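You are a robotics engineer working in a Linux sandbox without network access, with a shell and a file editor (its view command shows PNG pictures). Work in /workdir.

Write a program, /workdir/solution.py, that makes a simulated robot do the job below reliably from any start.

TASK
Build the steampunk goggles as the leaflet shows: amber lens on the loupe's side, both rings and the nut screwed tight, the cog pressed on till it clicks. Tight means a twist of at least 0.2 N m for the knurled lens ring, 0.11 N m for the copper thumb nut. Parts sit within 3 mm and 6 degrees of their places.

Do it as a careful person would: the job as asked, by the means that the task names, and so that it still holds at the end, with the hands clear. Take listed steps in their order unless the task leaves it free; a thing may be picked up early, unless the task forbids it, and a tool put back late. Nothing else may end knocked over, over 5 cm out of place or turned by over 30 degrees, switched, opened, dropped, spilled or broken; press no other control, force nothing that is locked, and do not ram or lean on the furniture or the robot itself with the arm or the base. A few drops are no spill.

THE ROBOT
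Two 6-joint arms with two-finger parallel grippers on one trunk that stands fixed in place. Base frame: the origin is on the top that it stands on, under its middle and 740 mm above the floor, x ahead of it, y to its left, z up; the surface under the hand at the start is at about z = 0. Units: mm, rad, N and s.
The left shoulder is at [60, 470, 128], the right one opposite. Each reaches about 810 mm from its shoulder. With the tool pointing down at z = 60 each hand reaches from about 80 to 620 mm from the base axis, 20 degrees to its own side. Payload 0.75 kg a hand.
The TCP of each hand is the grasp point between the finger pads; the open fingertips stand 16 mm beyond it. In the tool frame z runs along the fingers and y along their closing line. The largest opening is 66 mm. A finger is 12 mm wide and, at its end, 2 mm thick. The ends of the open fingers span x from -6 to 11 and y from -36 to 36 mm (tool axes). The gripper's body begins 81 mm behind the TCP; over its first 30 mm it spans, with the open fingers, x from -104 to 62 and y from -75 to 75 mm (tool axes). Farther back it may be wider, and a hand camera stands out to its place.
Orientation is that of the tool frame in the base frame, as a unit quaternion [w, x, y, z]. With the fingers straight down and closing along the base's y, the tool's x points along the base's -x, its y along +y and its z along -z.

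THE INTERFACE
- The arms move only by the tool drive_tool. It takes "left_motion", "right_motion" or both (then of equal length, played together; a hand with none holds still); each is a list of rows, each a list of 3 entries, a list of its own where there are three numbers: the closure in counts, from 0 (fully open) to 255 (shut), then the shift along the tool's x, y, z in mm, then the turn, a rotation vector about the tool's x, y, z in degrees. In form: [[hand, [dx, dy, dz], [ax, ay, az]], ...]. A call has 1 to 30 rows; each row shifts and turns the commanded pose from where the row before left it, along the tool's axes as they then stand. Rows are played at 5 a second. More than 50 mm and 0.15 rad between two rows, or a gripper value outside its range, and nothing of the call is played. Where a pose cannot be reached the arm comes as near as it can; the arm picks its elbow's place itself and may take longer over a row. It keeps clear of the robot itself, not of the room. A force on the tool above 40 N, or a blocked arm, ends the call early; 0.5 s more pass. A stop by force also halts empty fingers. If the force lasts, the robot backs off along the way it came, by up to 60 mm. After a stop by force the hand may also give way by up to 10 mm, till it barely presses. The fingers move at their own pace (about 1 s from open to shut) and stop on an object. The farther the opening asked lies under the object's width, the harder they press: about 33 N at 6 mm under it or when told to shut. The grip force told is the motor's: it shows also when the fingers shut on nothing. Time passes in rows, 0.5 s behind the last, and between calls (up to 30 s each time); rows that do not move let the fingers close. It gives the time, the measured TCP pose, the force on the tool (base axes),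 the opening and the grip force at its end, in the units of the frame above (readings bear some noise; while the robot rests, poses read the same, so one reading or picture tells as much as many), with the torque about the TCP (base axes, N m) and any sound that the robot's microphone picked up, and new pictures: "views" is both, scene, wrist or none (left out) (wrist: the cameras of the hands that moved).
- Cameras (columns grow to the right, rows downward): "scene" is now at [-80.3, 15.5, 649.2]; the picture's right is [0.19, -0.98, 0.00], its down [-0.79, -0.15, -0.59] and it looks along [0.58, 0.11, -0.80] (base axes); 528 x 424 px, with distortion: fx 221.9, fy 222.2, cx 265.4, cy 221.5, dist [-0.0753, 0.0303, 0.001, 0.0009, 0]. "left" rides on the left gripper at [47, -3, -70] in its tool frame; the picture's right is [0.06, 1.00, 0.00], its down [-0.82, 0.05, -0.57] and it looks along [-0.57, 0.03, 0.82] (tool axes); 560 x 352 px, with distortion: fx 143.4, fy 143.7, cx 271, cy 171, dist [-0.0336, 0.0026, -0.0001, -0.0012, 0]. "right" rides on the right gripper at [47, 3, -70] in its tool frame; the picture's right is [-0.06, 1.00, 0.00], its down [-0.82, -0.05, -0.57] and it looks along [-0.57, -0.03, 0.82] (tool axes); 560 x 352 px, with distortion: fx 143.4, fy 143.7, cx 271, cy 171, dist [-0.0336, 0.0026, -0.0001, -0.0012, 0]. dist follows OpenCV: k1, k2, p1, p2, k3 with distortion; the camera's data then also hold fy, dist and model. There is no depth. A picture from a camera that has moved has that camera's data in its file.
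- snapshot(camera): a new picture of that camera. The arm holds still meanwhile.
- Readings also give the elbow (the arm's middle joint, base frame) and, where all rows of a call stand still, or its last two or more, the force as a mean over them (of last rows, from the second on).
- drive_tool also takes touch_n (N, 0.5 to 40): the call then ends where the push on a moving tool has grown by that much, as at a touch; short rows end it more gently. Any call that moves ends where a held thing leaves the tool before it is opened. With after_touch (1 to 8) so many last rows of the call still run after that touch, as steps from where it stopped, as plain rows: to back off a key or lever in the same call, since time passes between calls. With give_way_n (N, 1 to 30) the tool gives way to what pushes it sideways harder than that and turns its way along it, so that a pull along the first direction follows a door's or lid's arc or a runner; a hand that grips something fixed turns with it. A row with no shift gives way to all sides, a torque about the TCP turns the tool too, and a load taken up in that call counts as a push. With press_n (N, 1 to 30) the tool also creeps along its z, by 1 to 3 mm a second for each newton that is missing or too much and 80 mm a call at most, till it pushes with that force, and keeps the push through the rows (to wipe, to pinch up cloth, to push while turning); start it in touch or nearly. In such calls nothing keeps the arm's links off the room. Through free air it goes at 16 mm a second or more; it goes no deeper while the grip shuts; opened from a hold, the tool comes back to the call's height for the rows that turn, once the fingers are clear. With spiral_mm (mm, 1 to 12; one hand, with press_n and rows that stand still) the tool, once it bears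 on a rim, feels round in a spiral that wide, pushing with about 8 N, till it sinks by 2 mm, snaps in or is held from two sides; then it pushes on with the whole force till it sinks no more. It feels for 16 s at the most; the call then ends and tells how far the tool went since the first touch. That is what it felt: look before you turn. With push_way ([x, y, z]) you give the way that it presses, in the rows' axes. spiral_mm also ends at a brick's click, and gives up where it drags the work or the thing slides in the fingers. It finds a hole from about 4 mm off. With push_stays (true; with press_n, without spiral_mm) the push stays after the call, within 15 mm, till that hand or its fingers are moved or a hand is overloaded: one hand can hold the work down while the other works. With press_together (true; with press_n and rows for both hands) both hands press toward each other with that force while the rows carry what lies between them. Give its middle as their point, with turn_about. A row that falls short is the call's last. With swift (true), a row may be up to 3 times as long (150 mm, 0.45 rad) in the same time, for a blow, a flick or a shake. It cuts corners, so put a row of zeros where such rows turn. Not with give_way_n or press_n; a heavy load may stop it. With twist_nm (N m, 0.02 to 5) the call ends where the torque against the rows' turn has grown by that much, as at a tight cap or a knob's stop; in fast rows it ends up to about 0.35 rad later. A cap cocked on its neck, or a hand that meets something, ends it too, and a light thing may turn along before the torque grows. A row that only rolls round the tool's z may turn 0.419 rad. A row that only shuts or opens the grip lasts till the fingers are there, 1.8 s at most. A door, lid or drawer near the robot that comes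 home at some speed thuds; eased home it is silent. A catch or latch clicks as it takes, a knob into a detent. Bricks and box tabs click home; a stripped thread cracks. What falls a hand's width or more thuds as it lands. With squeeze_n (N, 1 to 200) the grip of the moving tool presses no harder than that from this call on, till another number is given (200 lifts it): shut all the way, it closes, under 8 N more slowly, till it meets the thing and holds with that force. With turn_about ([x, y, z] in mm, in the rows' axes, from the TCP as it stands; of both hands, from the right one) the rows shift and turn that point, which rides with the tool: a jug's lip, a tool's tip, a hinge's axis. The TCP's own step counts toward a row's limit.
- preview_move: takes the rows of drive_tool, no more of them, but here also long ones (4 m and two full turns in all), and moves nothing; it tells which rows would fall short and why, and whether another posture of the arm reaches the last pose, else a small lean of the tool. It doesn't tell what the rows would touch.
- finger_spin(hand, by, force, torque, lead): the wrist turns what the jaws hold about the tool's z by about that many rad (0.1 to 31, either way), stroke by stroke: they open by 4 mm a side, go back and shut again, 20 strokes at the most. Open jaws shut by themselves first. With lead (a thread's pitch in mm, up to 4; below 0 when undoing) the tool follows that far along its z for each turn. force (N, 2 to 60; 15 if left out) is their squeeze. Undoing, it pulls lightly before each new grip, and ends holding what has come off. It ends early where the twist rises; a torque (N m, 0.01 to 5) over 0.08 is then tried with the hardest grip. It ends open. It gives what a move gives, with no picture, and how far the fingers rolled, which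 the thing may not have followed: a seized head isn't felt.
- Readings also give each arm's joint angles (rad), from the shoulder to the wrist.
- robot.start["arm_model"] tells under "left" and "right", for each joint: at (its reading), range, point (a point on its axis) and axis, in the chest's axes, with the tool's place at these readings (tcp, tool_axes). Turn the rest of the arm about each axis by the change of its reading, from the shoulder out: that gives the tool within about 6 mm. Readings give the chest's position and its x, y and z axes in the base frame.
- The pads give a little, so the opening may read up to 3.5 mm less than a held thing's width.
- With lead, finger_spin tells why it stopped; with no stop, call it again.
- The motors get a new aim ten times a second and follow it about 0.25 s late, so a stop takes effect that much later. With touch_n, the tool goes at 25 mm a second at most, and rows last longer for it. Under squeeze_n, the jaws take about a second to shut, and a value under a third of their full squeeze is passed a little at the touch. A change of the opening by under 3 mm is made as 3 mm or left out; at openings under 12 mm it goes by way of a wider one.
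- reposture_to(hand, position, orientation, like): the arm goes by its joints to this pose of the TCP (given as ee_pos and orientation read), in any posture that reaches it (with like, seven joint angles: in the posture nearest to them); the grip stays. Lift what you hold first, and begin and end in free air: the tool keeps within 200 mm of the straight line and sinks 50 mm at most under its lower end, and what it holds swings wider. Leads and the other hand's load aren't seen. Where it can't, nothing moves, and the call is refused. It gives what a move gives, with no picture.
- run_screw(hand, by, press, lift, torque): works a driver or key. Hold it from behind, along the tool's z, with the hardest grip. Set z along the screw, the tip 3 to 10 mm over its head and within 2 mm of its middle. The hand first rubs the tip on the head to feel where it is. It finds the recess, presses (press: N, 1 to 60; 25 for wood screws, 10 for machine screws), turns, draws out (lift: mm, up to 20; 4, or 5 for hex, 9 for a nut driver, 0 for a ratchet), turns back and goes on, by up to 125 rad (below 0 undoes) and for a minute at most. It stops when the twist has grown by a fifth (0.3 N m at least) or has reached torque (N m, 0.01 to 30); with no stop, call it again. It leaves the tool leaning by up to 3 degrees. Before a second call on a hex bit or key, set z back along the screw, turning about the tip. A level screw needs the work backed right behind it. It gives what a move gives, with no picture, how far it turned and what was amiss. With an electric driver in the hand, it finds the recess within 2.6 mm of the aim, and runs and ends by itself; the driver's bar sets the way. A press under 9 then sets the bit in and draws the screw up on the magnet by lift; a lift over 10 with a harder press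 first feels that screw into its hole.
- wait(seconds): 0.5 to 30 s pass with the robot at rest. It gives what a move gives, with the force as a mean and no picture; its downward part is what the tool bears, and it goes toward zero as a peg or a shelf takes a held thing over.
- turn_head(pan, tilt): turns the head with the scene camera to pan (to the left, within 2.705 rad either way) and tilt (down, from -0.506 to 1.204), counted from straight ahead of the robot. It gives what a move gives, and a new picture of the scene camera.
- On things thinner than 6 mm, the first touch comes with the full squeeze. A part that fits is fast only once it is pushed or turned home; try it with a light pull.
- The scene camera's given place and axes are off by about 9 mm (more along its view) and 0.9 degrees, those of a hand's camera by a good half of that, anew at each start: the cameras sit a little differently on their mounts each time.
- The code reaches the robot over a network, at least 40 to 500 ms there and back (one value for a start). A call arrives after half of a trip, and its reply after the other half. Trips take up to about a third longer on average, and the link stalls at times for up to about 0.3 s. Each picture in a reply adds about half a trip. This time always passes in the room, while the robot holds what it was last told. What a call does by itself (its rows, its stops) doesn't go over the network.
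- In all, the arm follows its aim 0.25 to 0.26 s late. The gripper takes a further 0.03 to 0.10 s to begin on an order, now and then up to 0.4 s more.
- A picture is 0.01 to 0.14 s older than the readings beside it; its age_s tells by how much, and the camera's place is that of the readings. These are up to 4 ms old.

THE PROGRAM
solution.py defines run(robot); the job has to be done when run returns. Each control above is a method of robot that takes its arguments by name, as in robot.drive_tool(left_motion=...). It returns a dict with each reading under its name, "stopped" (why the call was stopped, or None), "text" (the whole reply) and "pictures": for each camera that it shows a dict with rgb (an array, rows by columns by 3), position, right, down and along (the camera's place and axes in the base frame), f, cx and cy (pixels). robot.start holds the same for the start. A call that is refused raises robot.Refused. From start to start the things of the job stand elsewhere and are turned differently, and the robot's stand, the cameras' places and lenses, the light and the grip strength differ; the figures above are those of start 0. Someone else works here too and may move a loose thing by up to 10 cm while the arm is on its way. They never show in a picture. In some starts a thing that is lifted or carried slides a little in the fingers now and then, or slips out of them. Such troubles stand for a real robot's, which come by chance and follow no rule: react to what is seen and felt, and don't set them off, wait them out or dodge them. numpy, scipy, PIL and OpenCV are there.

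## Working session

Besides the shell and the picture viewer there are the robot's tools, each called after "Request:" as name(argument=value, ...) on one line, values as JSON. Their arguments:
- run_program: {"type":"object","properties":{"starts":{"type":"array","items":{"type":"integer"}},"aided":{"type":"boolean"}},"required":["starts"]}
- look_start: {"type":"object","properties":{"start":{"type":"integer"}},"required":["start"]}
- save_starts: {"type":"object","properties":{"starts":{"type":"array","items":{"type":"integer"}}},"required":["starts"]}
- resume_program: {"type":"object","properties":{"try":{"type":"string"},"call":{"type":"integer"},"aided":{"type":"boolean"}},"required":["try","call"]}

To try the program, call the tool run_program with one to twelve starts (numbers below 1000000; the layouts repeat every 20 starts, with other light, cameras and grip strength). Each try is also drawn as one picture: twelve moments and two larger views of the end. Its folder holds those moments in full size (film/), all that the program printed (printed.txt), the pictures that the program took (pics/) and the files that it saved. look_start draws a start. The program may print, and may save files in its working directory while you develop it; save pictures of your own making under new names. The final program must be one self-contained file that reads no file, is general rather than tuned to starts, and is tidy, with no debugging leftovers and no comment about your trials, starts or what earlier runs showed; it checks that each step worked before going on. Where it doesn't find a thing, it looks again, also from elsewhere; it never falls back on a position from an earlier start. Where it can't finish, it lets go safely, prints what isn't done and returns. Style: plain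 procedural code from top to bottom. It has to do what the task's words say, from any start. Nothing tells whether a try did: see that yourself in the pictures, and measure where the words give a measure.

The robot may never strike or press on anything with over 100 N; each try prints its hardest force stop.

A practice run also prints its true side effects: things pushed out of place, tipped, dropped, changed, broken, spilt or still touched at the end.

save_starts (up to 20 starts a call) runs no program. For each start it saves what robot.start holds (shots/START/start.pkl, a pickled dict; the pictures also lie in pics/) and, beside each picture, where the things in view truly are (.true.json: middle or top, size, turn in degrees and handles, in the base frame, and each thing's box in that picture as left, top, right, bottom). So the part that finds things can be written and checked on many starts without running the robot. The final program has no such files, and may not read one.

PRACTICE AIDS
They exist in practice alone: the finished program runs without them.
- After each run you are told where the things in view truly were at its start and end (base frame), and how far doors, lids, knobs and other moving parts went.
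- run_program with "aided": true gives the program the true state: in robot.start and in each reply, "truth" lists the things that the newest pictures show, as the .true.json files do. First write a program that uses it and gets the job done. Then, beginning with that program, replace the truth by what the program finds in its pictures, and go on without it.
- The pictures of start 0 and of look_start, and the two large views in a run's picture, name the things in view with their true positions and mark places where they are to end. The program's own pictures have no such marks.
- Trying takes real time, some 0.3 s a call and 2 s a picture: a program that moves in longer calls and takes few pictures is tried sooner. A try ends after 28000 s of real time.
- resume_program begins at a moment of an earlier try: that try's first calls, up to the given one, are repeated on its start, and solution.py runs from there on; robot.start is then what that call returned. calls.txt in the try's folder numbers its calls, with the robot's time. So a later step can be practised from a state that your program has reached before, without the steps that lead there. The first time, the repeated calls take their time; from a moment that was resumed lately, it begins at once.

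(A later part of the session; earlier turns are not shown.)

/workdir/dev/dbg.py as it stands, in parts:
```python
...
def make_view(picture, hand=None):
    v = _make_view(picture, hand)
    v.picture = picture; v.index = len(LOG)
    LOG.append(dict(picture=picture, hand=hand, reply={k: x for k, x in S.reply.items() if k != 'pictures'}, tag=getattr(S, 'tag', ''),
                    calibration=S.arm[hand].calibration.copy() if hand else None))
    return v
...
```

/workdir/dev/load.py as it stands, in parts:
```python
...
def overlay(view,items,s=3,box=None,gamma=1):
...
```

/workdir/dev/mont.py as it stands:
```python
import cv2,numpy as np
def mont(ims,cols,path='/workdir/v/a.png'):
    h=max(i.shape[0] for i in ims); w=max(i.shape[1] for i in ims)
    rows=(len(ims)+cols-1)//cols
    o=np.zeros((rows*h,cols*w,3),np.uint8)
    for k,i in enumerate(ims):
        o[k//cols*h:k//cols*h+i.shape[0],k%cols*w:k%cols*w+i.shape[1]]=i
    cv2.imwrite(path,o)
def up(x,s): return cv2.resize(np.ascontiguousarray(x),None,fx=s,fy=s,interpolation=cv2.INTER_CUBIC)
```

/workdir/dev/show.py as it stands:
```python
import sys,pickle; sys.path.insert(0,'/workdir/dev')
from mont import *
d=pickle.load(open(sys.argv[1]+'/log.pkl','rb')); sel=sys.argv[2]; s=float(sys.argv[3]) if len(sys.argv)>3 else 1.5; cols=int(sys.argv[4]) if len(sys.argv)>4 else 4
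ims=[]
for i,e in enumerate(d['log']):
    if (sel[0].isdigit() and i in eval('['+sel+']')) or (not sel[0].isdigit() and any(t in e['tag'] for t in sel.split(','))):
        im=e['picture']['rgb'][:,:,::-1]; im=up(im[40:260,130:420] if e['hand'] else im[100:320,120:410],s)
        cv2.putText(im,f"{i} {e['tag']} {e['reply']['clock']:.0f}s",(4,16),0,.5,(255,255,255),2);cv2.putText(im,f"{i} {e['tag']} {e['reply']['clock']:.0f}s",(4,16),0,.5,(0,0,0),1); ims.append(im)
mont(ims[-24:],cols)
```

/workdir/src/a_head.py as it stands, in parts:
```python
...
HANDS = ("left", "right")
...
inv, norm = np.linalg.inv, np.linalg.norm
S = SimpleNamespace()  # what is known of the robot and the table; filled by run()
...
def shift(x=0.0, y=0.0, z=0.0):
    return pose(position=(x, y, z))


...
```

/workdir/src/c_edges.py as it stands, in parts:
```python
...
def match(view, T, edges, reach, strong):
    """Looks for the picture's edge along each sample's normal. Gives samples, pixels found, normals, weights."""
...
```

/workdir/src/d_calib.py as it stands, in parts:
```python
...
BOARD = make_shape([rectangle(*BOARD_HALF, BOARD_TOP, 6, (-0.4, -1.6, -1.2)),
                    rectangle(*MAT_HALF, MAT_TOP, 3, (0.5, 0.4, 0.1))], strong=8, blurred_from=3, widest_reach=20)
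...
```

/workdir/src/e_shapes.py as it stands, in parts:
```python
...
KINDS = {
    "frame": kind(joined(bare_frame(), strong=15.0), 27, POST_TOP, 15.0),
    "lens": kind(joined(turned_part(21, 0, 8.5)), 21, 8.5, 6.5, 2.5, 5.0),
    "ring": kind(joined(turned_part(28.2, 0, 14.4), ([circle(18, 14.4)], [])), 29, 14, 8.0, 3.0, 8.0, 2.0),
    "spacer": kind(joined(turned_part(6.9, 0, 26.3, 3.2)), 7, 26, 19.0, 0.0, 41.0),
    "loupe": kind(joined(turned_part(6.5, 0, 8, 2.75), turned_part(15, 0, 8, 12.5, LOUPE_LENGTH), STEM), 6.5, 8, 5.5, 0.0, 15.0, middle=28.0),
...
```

View /workdir/v/a.png

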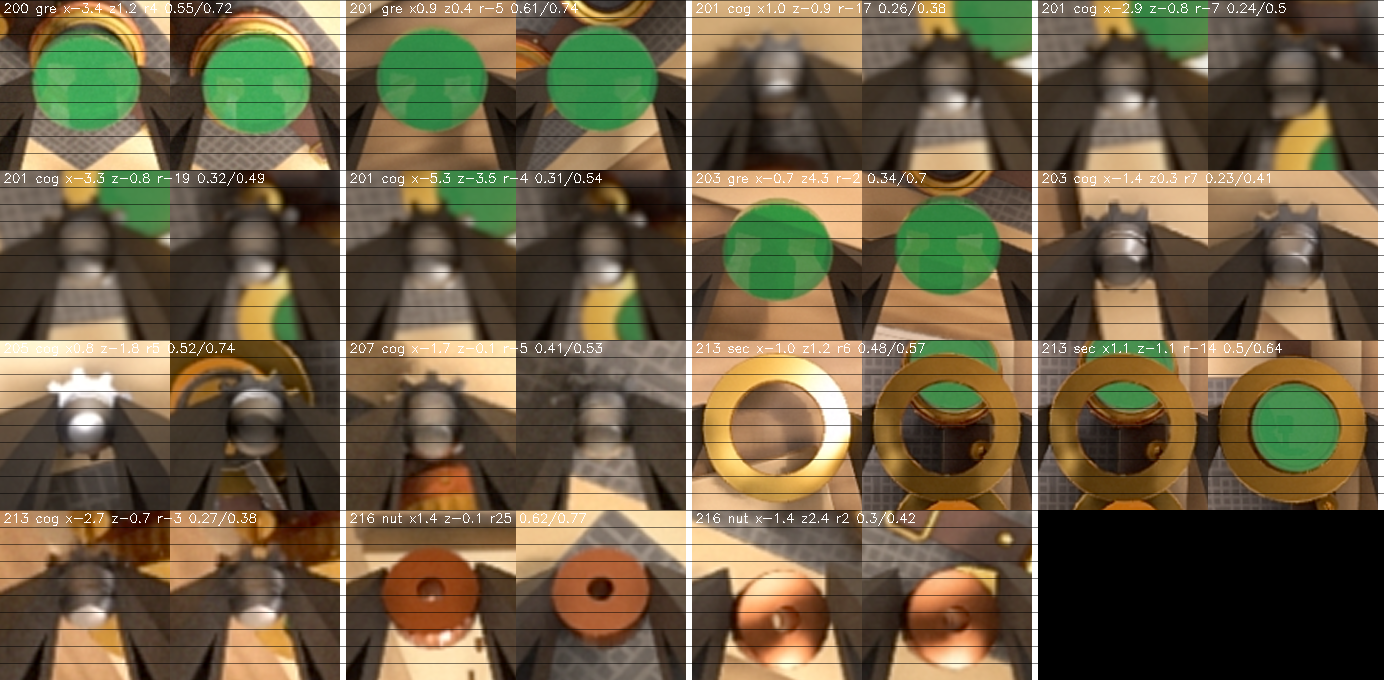

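```bash
cd /workdir; cat > dev/q10.py <<'EOF'
import re,sys,glob,collections
import numpy as np
np.set_printoptions(precision=1,suppress=True,linewidth=200)
def nums(s): return [float(x) for x in re.findall(r'-?\d+\.?\d*(?:e-?\d+)?',s)]
D=collections.defaultdict(list); Lw=collections.defaultdict(list); Se=collections.defaultdict(list)
for r in sorted(glob.glob(f'runs/{sys.argv[1]}_*')):
    if r.endswith('202'): continue
    first=False
    for l in open(r+'/debug.txt'):
        if ' gripped' in l: first=True
        m=re.match(r'(\d+)s  held (.*?) (\[.*)',l)
        if m: k=m[2].split()[-1]
        if m and first:
            n=nums(m[3]); first=False
            D[k].append(f"{n[3]:.1f}"+(f"(z{n[5]:.0f} r{n[7]:.0f})" if n[10]>n[9]+.08 else ''))
        if ' lowered' in l: Lw[k].append(l.split()[2])
        if ' seated' in l: n=nums(l)[1:]; Se[l.split('[')[0].split()[-1]].append(f"{np.hypot(n[0],n[1]):.1f}/{n[2]:.1f}/{n[-1]:.2f}")
for k in D: print(k,' '.join(D[k]),'\n   L:',' '.join(Lw[k]),'\n   S:',' '.join(Se[k]))
EOF
python3 dev/q10.py 024
```

```text
frame -0.1 -0.7 0.5 -0.6 -0.4 0.5 -1.4 0.3 0.3 -1.2 
   L:  
   S: 
lens -0.4 -0.4 1.2 0.2 -1.3 -0.6 -1.1 0.1 -1.4 -1.1 -0.9 0.2 0.4 0.1 0.1 0.4 -0.3 -1.2 -0.7 0.1(z3 r-12) -0.4 
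   L: -1.9 1.6 -1.5 0.7 0.2 -2.2 -1.6 -1.1 1.0 -1.6 -2.3 -0.1 1.0 -1.0 -0.4 -1.6 0.8 
   S: 0.1/0.1/0.91 1.3/-1.7/0.67 0.7/0.3/0.69 1.1/-1.4/0.89 1.7/-1.3/0.56 1.5/-0.7/0.79 0.3/-1.5/0.90 0.9/0.6/0.68 0.2/-0.2/0.84 2.8/-1.4/0.58 1.3/1.0/0.65 0.4/-0.9/0.65 0.5/-1.0/0.75 0.1/-0.7/0.82 0.3/-1.1/0.83 0.7/-0.4/0.66
ring -1.1 -0.7 -0.1(z-3 r1) -0.3 -1.0 -0.3 0.0 -0.1 -1.0 -1.4 -0.3 -0.7 -0.3(z-2 r1) -0.1 -0.3 0.0 0.3 
   L: -1.0 -0.9 1.3 -0.7 1.2 -0.2 0.4 0.1 0.1 -0.5 2.0 0.1 0.5 -0.4 -0.3 1.4 
   S: 1.0/1.8/0.65 0.3/0.9/0.61 0.5/0.9/0.60 0.2/0.3/0.72 0.6/1.7/0.56 0.2/0.7/0.64 0.5/0.2/0.60 0.2/0.4/0.53 0.7/1.0/0.59 0.2/0.7/0.63 0.4/0.7/0.69 0.2/0.2/0.60 0.4/1.0/0.62 0.1/0.2/0.93 0.3/0.1/0.63 0.1/0.2/0.67 0.7/1.2/0.61 0.1/0.4/0.60 0.4/0.6/0.60 0.7/0.8/0.66 0.9/1.9/0.61 0.4/0.7/0.73 0.6/-0.7/0.71 0.2/0.0/0.59 0.9/-0.2/0.57 0.4/0.9/0.57 0.5/0.9/0.60 0.2/0.1/0.66 0.2/0.2/0.78 0.2/1.0/0.54 0.6/1.0/0.61 0.3/-0.1/0.61
spacer -0.6(z3 r-26) -0.6(z4 r8) -1.5(z3 r1) 0.2 -0.4 -2.8 -0.3 -0.6 -0.4 
   L: 38.0 38.2 38.0 37.8 -1.2 -0.5 0.0 -2.1 -0.4 -0.8 -0.7 
   S: 0.9/-0.3/0.58 0.5/0.2/0.61 0.5/-0.4/0.60 2.6/0.5/0.33 0.0/-0.1/0.57 0.4/-0.1/0.63 2.6/-0.1/0.52
loupe 0.5 -0.5 0.2 -0.3 -1.3 0.5(z-1 r0) -0.8 
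   L: -0.9 0.4 0.2 -0.9 -1.2 1.0 -0.6 
   S: 0.7/-0.7/0.63 0.1/-0.1/0.60 0.4/1.0/0.61 0.4/1.0/0.50 0.3/-0.4/0.61 0.7/0.0/0.61 0.3/-0.5/0.73
nut 0.4 -0.8 -0.3 -0.8 -0.9 0.2 -1.3 -2.9(z-4 r-20) -0.1 
   L: -0.8 0.6 -0.8 0.6 -0.9 1.5 1.5 
   S: 0.7/0.8/0.46 0.2/1.2/0.48 0.6/1.0/0.58 0.5/0.8/0.52 0.4/1.0/0.53 0.8/0.7/0.57 0.1/1.0/0.63 0.8/-0.1/0.56 0.8/0.9/0.68
cog 3.8(z5 r1) 4.2(z4 r0) 4.0 -0.2(z0 r-16) -0.7(z-0 r7) -0.6 -1.1 -5.1(z-3 r-3) -2.9 -1.2 
   L: -1.4 -1.5 -1.2 -1.4 -1.1 -0.0 2.8 -1.2 -2.0 
   S: 0.4/0.2/0.40 0.1/-0.2/0.39 0.7/0.5/0.60 0.5/-0.4/0.54 0.8/-0.3/0.43 1.0/0.1/0.44
```

```bash
cd /workdir; for r in runs/024_*; do echo "${r: -3} $(grep -e 'seated loupe' $r/debug.txt | cut -d'[' -f2) :: $(grep -e '^[0-9]*s  loupe ' $r/debug.txt | awk '{printf "%s ",$3}')"; done; grep -e stroke -e regrip -e "loupe" -e hold runs/024_start203/debug.txt | grep -v "     " | cut -c1-210 | tail -32 | head -27
```

```text
200  :: 
201 -0.26  0.64 -0.72 -1.8   5.21  1.75] 0.63 :: 1.9 
202  :: 
203  0.02 -0.06 -0.11 -1.06  5.29 -3.26] 0.6 :: -4.4 -3.7 -2.8 -3.3 
205  0.36  0.05  1.01 -1.4  -2.83 -2.32] 0.61 :: -2.4 -2.0 -1.9 
207  0.35  0.26  1.   -0.84 -2.66 -1.44] 0.5 :: -4.4 -3.8 -3.5 -3.1 
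209  :: 
213 -0.24  0.18 -0.4   0.72  4.75 -0.65] 0.61 :: -4.4 -3.6 -3.1 -2.7 
216 -0.65 -0.08  0.04  0.25  3.77  0.25] 0.61 :: 
219 -0.12  0.24 -0.54 -0.15  4.42 -1.5 ] 0.73 :: -3.4 -3.3 -2.7 -2.5 
522s hold 5.9 F[ 0.9 -3.7 13.8] M[-0.13  0.11  0.09] w0.0 g23.8 []
548s  regrip [0.7  0.07 0.7 ] F[-1.5 -1.7  0.4] M[ 0.06 -0.1  -0.03] w55.8 g33.3 []
565s  stroke 0.8:0.17 1.6:0.19 2.4:0.12 3.2:0.19 4.0:0.21 4.8:0.19 5.3:0.20 [0.16 0.63 2.92]
580s  regrip [1.08 0.57 2.13] F[3.2 5.4 7.5] M[-0.12  0.15  0.07] w56.4 g32.7 []
608s  stroke 6.1:0.18 6.3:0.16 6.6:0.17 6.8:0.21 7.1:0.14 7.3:0.15 7.6:0.16 7.8:0.20 8.1:0.13 8.3:0.15 8.6:0.18 8.8:0.18 9.1:0.33 9.2:0.34 9.3:0.42 9.3:0.47 9.4:0.49 9.5:0.75 [1.18 0.39 3.84]
683s PLAN loupe right 1.9 seat 0.2
694s loupe seen [-0.61  0.26 -0.92 -0.49 -1.4  -0.01] 0.64
702s  held loupe [ 0.93  0.02 19.14] [-0.47  0.02 -0.02  0.07 -1.21 -0.4 ] [0.54 0.54]
709s  held loupe [ 0.7   0.04 19.14] [-0.7   0.04 -0.02  0.03 -1.18  0.02] [0.67 0.67]
714s  held loupe [ 0.68  0.17 19.13] [-0.72  0.16 -0.03 -0.02 -1.15  0.45] [0.67 0.68]
743s  seated loupe [ 0.02 -0.06 -0.11 -1.06  5.29 -3.26] 0.6
824s hold 6.4 F[-0.2 -5.3 10.1] M[-0.16  0.12  0.28] w0.0 g23.9 []
842s  regrip [-0.52 -0.15 -0.46] F[5.9 7.  2.5] M[-0.11  0.13  0.14] w20.5 g33.0 []
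858s  stroke 1.3:0.13 2.6:0.18 3.9:0.11 5.2:0.13 5.5:0.17 [-0.2  -0.47  0.45]
871s  regrip [-0.66 -0.29 -0.42] F[-4.  -6.4  0.9] M[ 0.   -0.09  0.15] w20.6 g33.0 []
886s  stroke 6.8:0.13 8.1:0.11 9.4:0.18 10.7:0.12 11.0:0.13 [-0.44 -0.41  0.56]
897s  regrip [-0.38 -0.27  0.72] F[2.1 2.1 0.2] M[-0.15 -0.02 -0.06] w20.6 g33.0 []
913s  stroke 12.3:0.13 13.6:0.13 14.9:0.14 16.2:0.13 16.5:0.20 [-0.59 -0.3   1.62]
930s  regrip [-0.03  0.04 -0.14] F[-2.3 -5.1 -0.3] M[ 0.1  -0.08  0.09] w20.6 g33.4 []
946s  stroke 17.8:0.17 19.1:0.15 20.4:0.13 21.7:0.16 22.0:0.16 [-0.09 -0.08  0.97]
956s  regrip [0.62 0.62 0.78] F[1.3 3.  0.1] M[-0.15 -0.1  -0.11] w20.6 g33.1 []
972s  stroke 23.3:0.11 24.6:0.14 25.9:0.13 27.2:0.15 27.5:0.10 [0.4  1.11 1.87]
988s  regrip [-0.07  0.2   0.51] F[ 0.9  0.8 -0.1] M[-0.1   0.08  0.13] w20.6 g33.4 []
1006s  stroke 28.8:0.17 30.1:0.15 30.6:0.16 31.1:0.15 31.6:0.14 32.1:0.15 32.6:0.18 33.0:0.15 [-0.03  0.13  1.32]
1017s  regrip [-0.35  0.11  0.39] F[2.2 4.7 0.5] M[-0.09  0.11 -0.12] w20.6 g33.5 []
1041s  stroke 33.5:0.17 34.0:0.15 34.5:0.16 35.0:0.10 35.5:0.12 36.0:0.13 36.5:0.19 37.0:0.10 37.5:0.16 38.0:0.24 38.1:0.31 38.2:0.32 38.3:0.36 [0.21 0.37 0.91]
1056s  loupe -4.4 [-0.21 -0.32 -0.1   0.04 -0.07 -3.96] 0.47
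```

```bash
cd /workdir; grep -v "     " runs/024_start216/debug.txt | awk '$1+0>560 && $1+0<800' | grep -v "frame [25]" | cut -c1-150; python3 - <<'EOF'
import pickle
d=pickle.load(open('runs/024_start216/log.pkl','rb'))
print([(i,e['tag'],round(e['reply']['clock'])) for i,e in enumerate(d['log']) if 'nut' in e['tag']][:16])
EOF
```

```text
570s spacer seen [ 0.59 -0.55  0.18 -0.1  -0.35 -0.  ] 0.69
574s  gripped [0.13 0.54 0.1 ] F[ 0.6 -0.6  4.8] M[ 0.01  0.05 -0.01] w12.8 g29.8 []
576s  held spacer [ 0.79  0.13 32.08] [-0.61  0.11  0.01 -0.12 -0.55 -0.03] [0.69 0.68]
580s  held spacer [ 0.71  0.2  32.08] [-0.82  0.15  0.   -0.2  -0.17 -0.04] [0.89 0.88]
580s  frame 0.6 [-0.09  0.18  0.32  0.3   0.12 -0.04] 0.58
583s  held spacer [ 1.06 -0.09 32.07] [-0.62 -0.02 -0.01  0.15  0.28  0.  ] [0.7  0.71]
583s  frame 0.6 [ 0.44 -0.31  0.68  0.12  0.04  0.03] 0.61
585s  hover [-0.16  0.22 -0.23]
609s  lowered -0.8 [-0.24 -0.97  0.75] F[0.6 0.  7.8] M[ 0.02 -0.07  0.12] w12.8 g30.3 []
614s  frame 0.6 [-0.08  0.16  0.53  0.01 -0.04  0.26] 0.6
614s  seated spacer [ 0.36 -0.16 -0.09 -0.11 -0.37 -0.  ] 0.63
614s PLAN loupe right 0.6 seat 0.0
622s loupe seen [-0.26  0.02  1.05 -0.93 -0.13 -0.43] 0.67
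630s  gripped [-0.28  0.07 -0.24] F[0.9 0.7 3.1] M[-0.01  0.07 -0.01] w12.4 g29.6 []
631s  held loupe [ 2.77  0.02 16.98] [ 0.54 -0.01 -1.35  0.02  0.49  7.02] [0.51 0.69]
637s  held loupe [ 3.03  0.05 16.97] [ 0.27  0.03 -0.   -0.02  0.03  0.07] [0.72 0.71]
637s  frame 0.6 [-0.23  0.14  0.6   0.33 -0.02  0.08] 0.58
642s  held loupe [ 3.27  0.11 16.97] [ 0.51  0.09 -0.    0.01 -0.13  0.08] [0.7  0.71]
642s  frame 0.6 [ 0.16 -0.28  0.56 -0.02  0.12 -0.01] 0.49
645s  hover [ 0.2  -0.32  0.74]
662s  lowered 1.0 [-0.46  0.04 -1.05] F[-1.4 -4.   7.9] M[-0.11 -0.02  0.16] w12.4 g30.1 []
667s  frame 0.6 [-0.03  0.1   0.68 -0.04 -0.01  0.42] 0.56
667s  seated loupe [-0.65 -0.08  0.04  0.25  3.77  0.25] 0.61
667s PLAN nut right 5.0 [ 201.08 -118.92   11.31] 0.71
677s nut seen [-0.14 -0.62 -0.35 -0.83  0.3  -0.  ] 0.61
683s  gripped [-0.04 -0.18  0.16] F[-1.5 -2.   2.5] M[-0.03 -0.11 -0.04] w20.4 g30.2 []
684s  held nut [-6.39 -0.03 18.76] [-1.32  0.02 -0.03  0.03  0.48  0.42] [0.58 0.64]
691s  held nut [-0.46 -0.53 21.06] [ 1.4  -0.08 -0.07  0.05 24.58  4.49] [0.62 0.77]
701s  set down 0.8 F[-3.3 -6.8  3.4] M[ 0.13 -0.02  0.09] w20.4 g30.8 []
707s PLAN nut right 0.0 seat 0.0
714s nut seen [ 0.5  -1.02 -0.32  0.62  0.74 -0.  ] 0.53
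720s  gripped [0.58 1.11 0.74] F[1.5 1.4 4.5] M[-0.04  0.06 -0.01] w22.6 g30.2 []
721s  held nut [-4.23  0.24 16.66] [ -2.87   0.22  -3.72  -0.02 -20.03  -0.92] [0.15 0.33]
727s  held nut [-5.48  0.66 16.68] [-1.26  0.36  0.01  0.09  0.1  -0.67] [0.4  0.46]
727s  frame 0.6 [-0.03 -0.56 -0.09  0.04  0.12  0.01] 0.55
730s  held nut [-5.41  1.28 19.3 ] [-1.42  0.37  2.4   0.13  2.25 -6.37] [0.3  0.42]
730s  frame 0.6 [ 0.22  0.36  0.51  0.01  0.21 -0.03] 0.59
737s  hover [ 0.27  0.1  -0.13]
748s  lowered 1.5 [-1.65 -0.57 -1.47] F[ 0.  -1.1 10.4] M[0.09 0.09 0.1 ] w22.6 g29.5 []
752s  frame 0.6 [-0.01 -0.    0.45  0.02  0.09 -0.07] 0.58
752s  seated nut [ 0.84 -0.05 -0.13  1.13  3.66 -0.  ] 0.56
778s hold 6.1 F[-1.3 -1.6 13.3] M[-0.18  0.24  0.16] w0.0 g20.7 []
789s  frame 0.6 [-0.82  1.1   2.25 -0.88  0.08 -0.58] 0.42
797s  regrip [ 0.15  0.03 -1.02] F[ 2.6  2.7 -3.6] M[0.14 0.   0.09] w0.0 g23.6 []
797s TROUBLE the fingers missed the nut
[(68, 'nut take', 674), (69, 'nut take', 677), (70, 'nut take', 684), (71, 'nut down', 691), (72, 'nut take', 712), (73, 'nut take', 714), (74, 'nut take', 721), (75, 'nut put', 727), (76, 'nut put', 730), (77, 'nut put', 752), (78, 'nut screw', 789), (100, 'nut screw', 932), (122, 'nut screw', 1076), (144, 'nut screw', 1220), (166, 'nut screw', 1365), (188, 'nut screw', 1510)]
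```

```bash
cd /workdir; python3 dev/show.py runs/024_start216 69,70,71,72,73,74,76,77,78 1.55 3
```

```text
(no output)
```

View /workdir/v/a.png

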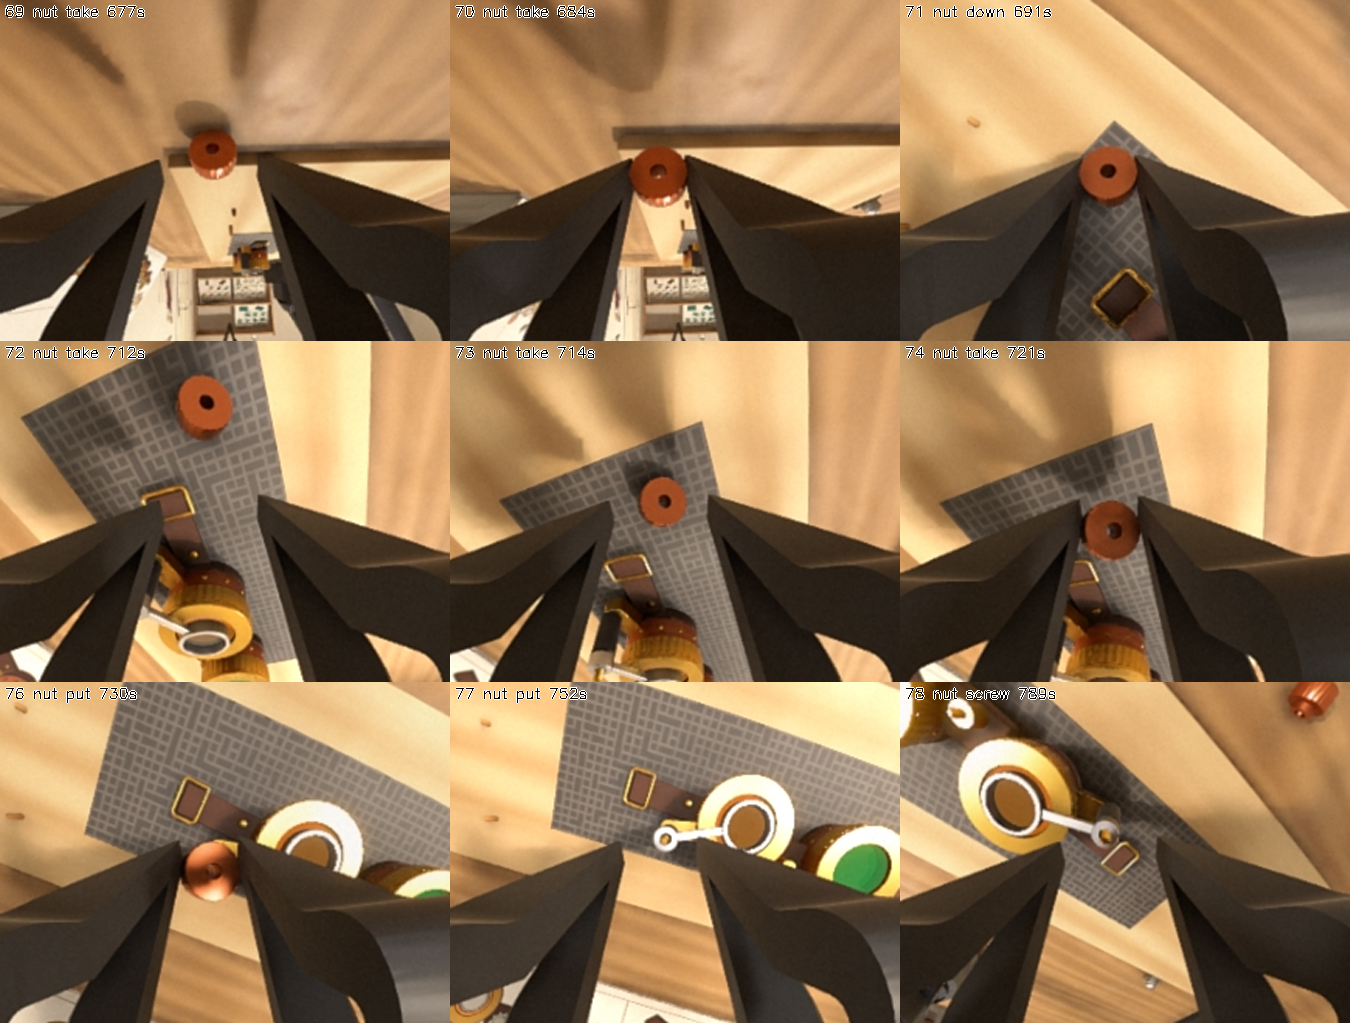

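```bash
cd /workdir; grep -v "     " runs/024_start209/debug.txt | head -42 | grep -v "frame [25]" | cut -c1-150;  grep  "     " runs/024_start209/debug.txt | grep -e amber -e frame | head -14 | cut -c1-100; python3 - <<'EOF'
import pickle
d=pickle.load(open('runs/024_start209/log.pkl','rb'))
print([(i,e['tag'],round(e['reply']['clock'])) for i,e in enumerate(d['log']) if e['tag']][:26])
EOF
```

```text
79s FOUND {'fra': (194, -57, 10, 0), 'amb': None, 'gre': (204, 103, 9, 4), 'fir': None, 'sec': None, 'spa': (281, -196, 0, 0), 'lou': (185, -243, 9, 0
Looking again: the amber lens is not found.
79s TROUBLE the amber lens is not found
168s FOUND {'fra': (194, -57, 10, 0), 'amb': (122, 137, 6, 1), 'gre': (202, 105, 10, 0), 'fir': (209, 260, 9, 0), 'sec': (82, 215, 9, 0), 'spa': (281,
168s PLAN green lens left 0.9 [230. 160.   9.] 0.0
193s green lens seen [-0.54  0.11 -0.57  0.01  0.09  0.  ] 0.65
197s  gripped [ 0.01 -0.27 -0.11] F[ 1.  -1.2  4.5] M[ 0.02  0.14 -0.06] w40.2 g28.1 []
199s  held green lens [ 0.93 -0.09 19.3 ] [-0.93 -0.07 -0.01  0.07 -0.64  0.  ] [0.66 0.66]
203s  held green lens [ 1.09  0.02 19.31] [-0.82  0.04 -0.    0.   -0.16 -0.  ] [0.81 0.81]
215s  set down 0.2 F[ 0.9 -0.2  5.8] M[0.19 0.18 0.14] w40.2 g27.8 []
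222s PLAN frame right 4.9 [228.  -4.   9.] 0.0
234s frame seen [ 0.35 -0.22 -0.19 -0.25 -0.25  0.06] 0.55
238s  gripped [ 0.1  -0.51  1.87] F[0.5 1.2 4.2] M[0.16 0.2  0.17] w53.2 g27.7 []
240s  held frame [43.33 -0.48 27.2 ] [ 0.47  0.04 -0.02  0.08  1.56 -0.75] [0.28 0.25]
245s  held frame [42.9   0.04 25.45] [ 0.52  0.07 -3.05  0.21 -0.25 -0.02] [0.33 0.41]
258s  set down 1.2 F[1.4 2.7 7.4] M[-0.25  0.35  0.01] w53.2 g27.9 []
263s  frame 0.6 [1.21 0.97 0.29 0.07 0.21 0.44] 0.47
263s PLAN second ring left 5.1 [320. 200.   0.] 0.4
279s second ring seen [-0.59 -1.62 -0.19  0.53  0.49  0.  ] 0.57
287s  gripped [ 0.2  -0.68  0.35] F[ 0.  -1.8  3.5] M[ 0.3  -0.04  0.04] w55.6 g28.1 []
288s  held second ring [-2.54 -0.01 21.4 ] [-0.31 -0.04 -0.06 -0.06 -1.16 -0.23] [0.56 0.62]
295s  held second ring [-2.22  0.06 21.47] [-0.14  0.06 -0.05  0.01 -0.24  0.02] [0.64 0.64]
302s  set down -1.7 F[-6.   2.9  8.2] M[0.11 0.21 0.17] w55.6 g28.0 []
Looking again: no hand can take the amber lens where it lies.
308s TROUBLE no hand can take the amber lens where it lies
389s FOUND {'fra': None, 'amb': (122, 137, 9, 0), 'gre': (231, 160, 9, 0), 'fir': (321, 199, 0, 0), 'sec': (209, 261, 9, 0), 'spa': (281, -196, 0, 0),
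Looking again: the frame is not found.
389s TROUBLE the frame is not found
472s FOUND {'fra': (230, -2, 9, 0), 'amb': (122, 137, 9, 0), 'gre': (231, 159, 9, 0), 'fir': (209, 260, 9, 0), 'sec': (321, 198, 0, 0), 'spa': (281, -
472s PLAN amber lens left 2.8 seat 0.2
494s amber lens seen [-0.01 -0.34 -0.5   0.16  0.25 -0.  ] 0.82
504s  gripped [ 0.58 -0.14  0.7 ] F[ 1.3 -2.6  5.1] M[ 0.1   0.   -0.02] w40.6 g28.1 []
506s  held amber lens [ 0.47 -0.1  19.14] [ 0.16 -0.06 -0.03  0.07 -0.59  0.14] [0.82 0.86]
512s  held amber lens [ 0.83 -0.01 18.2 ] [ 0.55  0.   -0.96 -0.01 -0.81 -0.3 ] [0.68 0.79]
512s  frame 0.6 [-0.32 -0.35  0.31 -0.   -0.04  0.44] 0.06
Looking again: the frame is not where it was.
512s TROUBLE the frame is not where it was
519s  held amber lens [ 0.82 -0.13 18.24] [-0.03 -0.11  0.04  0.07  0.16  0.12] [0.82 0.87]
79s     frame [193.74 -57.39   9.7 ] 0.34 0.1
79s     frame [193.71 -57.38   9.77] 0.43 0.1
79s     frame [258.38  -9.85   9.08] 0.14 0.06
79s     frame [255.16  -6.67   8.35] 0.15 0.07
79s     frame [188.4  -78.48  13.  ] 0.09 0.07
79s     frame [183.96 -71.    11.22] 0.13 0.06
79s     frame [  42.6  -340.11    5.26] 0.06 -0.0
79s     frame [  40.18 -338.26    5.17] 0.05 -0.0
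79s     amber lens [127.32 132.15   7.68] 0.18 0.16
79s     amber lens [121.81 167.48   8.17] 0.3 -0.03
79s     amber lens [ 84.62 227.96   6.89] 0.19 -0.0
79s     amber lens [ 321.08 -303.53    4.81] 0.22 0.0
168s     frame [193.78 -57.09   9.4 ] 0.35 0.11
168s     frame [193.74 -57.28   9.73] 0.43 0.11
[(42, 'green lens take', 191), (43, 'green lens take', 193), (44, 'green lens take', 199), (45, 'green lens down', 203), (46, 'frame take', 230), (47, 'frame take', 234), (48, 'frame take', 240), (49, 'frame down', 245), (50, 'frame down', 263), (51, 'second ring take', 275), (52, 'second ring take', 279), (53, 'second ring take', 288), (54, 'second ring down', 295), (97, 'amber lens take', 492), (98, 'amber lens take', 494), (99, 'amber lens take', 506), (100, 'amber lens put', 512), (101, 'amber lens down', 519), (123, 'amber lens take', 630), (124, 'amber lens take', 632), (125, 'amber lens take', 640), (126, 'amber lens put', 647), (127, 'amber lens down', 654), (149, 'amber lens take', 765), (150, 'amber lens take', 770), (151, 'amber lens take', 780)]
```

```bash
cd /workdir; cat > dev/q11.py <<'EOF'
exec(open('/workdir/dev/load.py').read())
d=pickle.load(open(f'runs/024_start209/log.pkl','rb'))
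for k,v in d['state'].items(): setattr(S,k,v)
ims=[]
for i in (1,2,3,4,7,100):
    e=d['log'][i]; S.reply=e['reply']; h=e['hand']; S.arm[h].calibration=d['log'][max(i,11)]['calibration'] if i>11 else [x for x in d['log'][:25] if x['hand']==h][-1]['calibration']; v=make_view(e['picture'],h)
    ims.append(overlay(v,[(BOARD,inv(v.pose)@S.board)]+([(KINDS['frame'].shape,inv(v.pose)@shift(230,-2,9))] if i>50 else []),1.2))
mont(ims,2)
for h in HANDS: print(h,[ (e['calibration'][[0,3,4,5,12,13,14]]*[57,57,57,57,1,1,1]).round(1) for e in d['log'] if e['hand']==h][0:13])
EOF
python3 dev/q11.py
```

```text
left [array([0., 0., 0., 0., 0., 0., 0.]), array([  0. ,  -0.1,  -0.9,   2.3,  -5.1, -11. ,  -1.5]), array([  0.3,  -0.2,   0.7,   3.2,  -3.4, -11.7,  -7.4]), array([ -0. ,  -0.2,   0.9,   2.6,  -4.2, -16.4,  -7.8]), array([ -0. ,  -0.2,   0.9,   2.5,  -4.2, -16.4,  -7.9]), array([ -0. ,  -0.2,   0.9,   2.5,  -4.2, -16.4,  -7.9]), array([ -0. ,  -0.2,   0.9,   2.5,  -4.2, -16.4,  -7.9]), array([ -0. ,  -0.2,   0.9,   2.5,  -4.2, -16.4,  -7.9]), array([ -0. ,  -0.2,   0.9,   2.5,  -4.2, -16.4,  -7.9]), array([ -0. ,  -0.2,   0.9,   2.5,  -4.2, -16.4,  -7.9]), array([ -0. ,  -0.2,   0.9,   2.5,  -4.2, -16.4,  -7.9]), array([ -0. ,  -0.2,   0.9,   2.5,  -4.2, -16.4,  -7.9]), array([ -0.1,   0.2,   0.9,   2.3,  -2.3, -15.6,  -8.2])]
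right [array([0., 0., 0., 0., 0., 0., 0.]), array([-0.4,  2.6,  1.7,  0.1,  9.5,  5. ,  1.3]), array([-0.5,  2.2,  1.3, -0.2,  6.4,  3.4,  2.7]), array([-0.7,  1.9,  1.4, -0.5,  5.2,  8.4,  2.1]), array([-0.7,  2.1,  1.4, -0.6,  5.9,  8. ,  2.1]), array([-0.7,  2.1,  1.5, -0.6,  5.9,  8. ,  1.9]), array([-0.7,  2.1,  1.5, -0.6,  5.9,  7.9,  1.7]), array([-0.7,  2.1,  1.6, -0.6,  6. ,  8. ,  1.6]), array([-0.7,  2.1,  1.5, -0.6,  6. ,  8. ,  2. ]), array([-0.7,  2.1,  1.5, -0.6,  6. ,  8. ,  2.1]), array([-0.7,  2.1,  1.5, -0.7,  6. ,  8.1,  2.1]), array([-0.7,  2.1,  1.5, -0.7,  6.1,  8.1,  2.1]), array([-0.7,  2.1,  1.5, -0.7,  6. ,  8. ,  2.1])]
```

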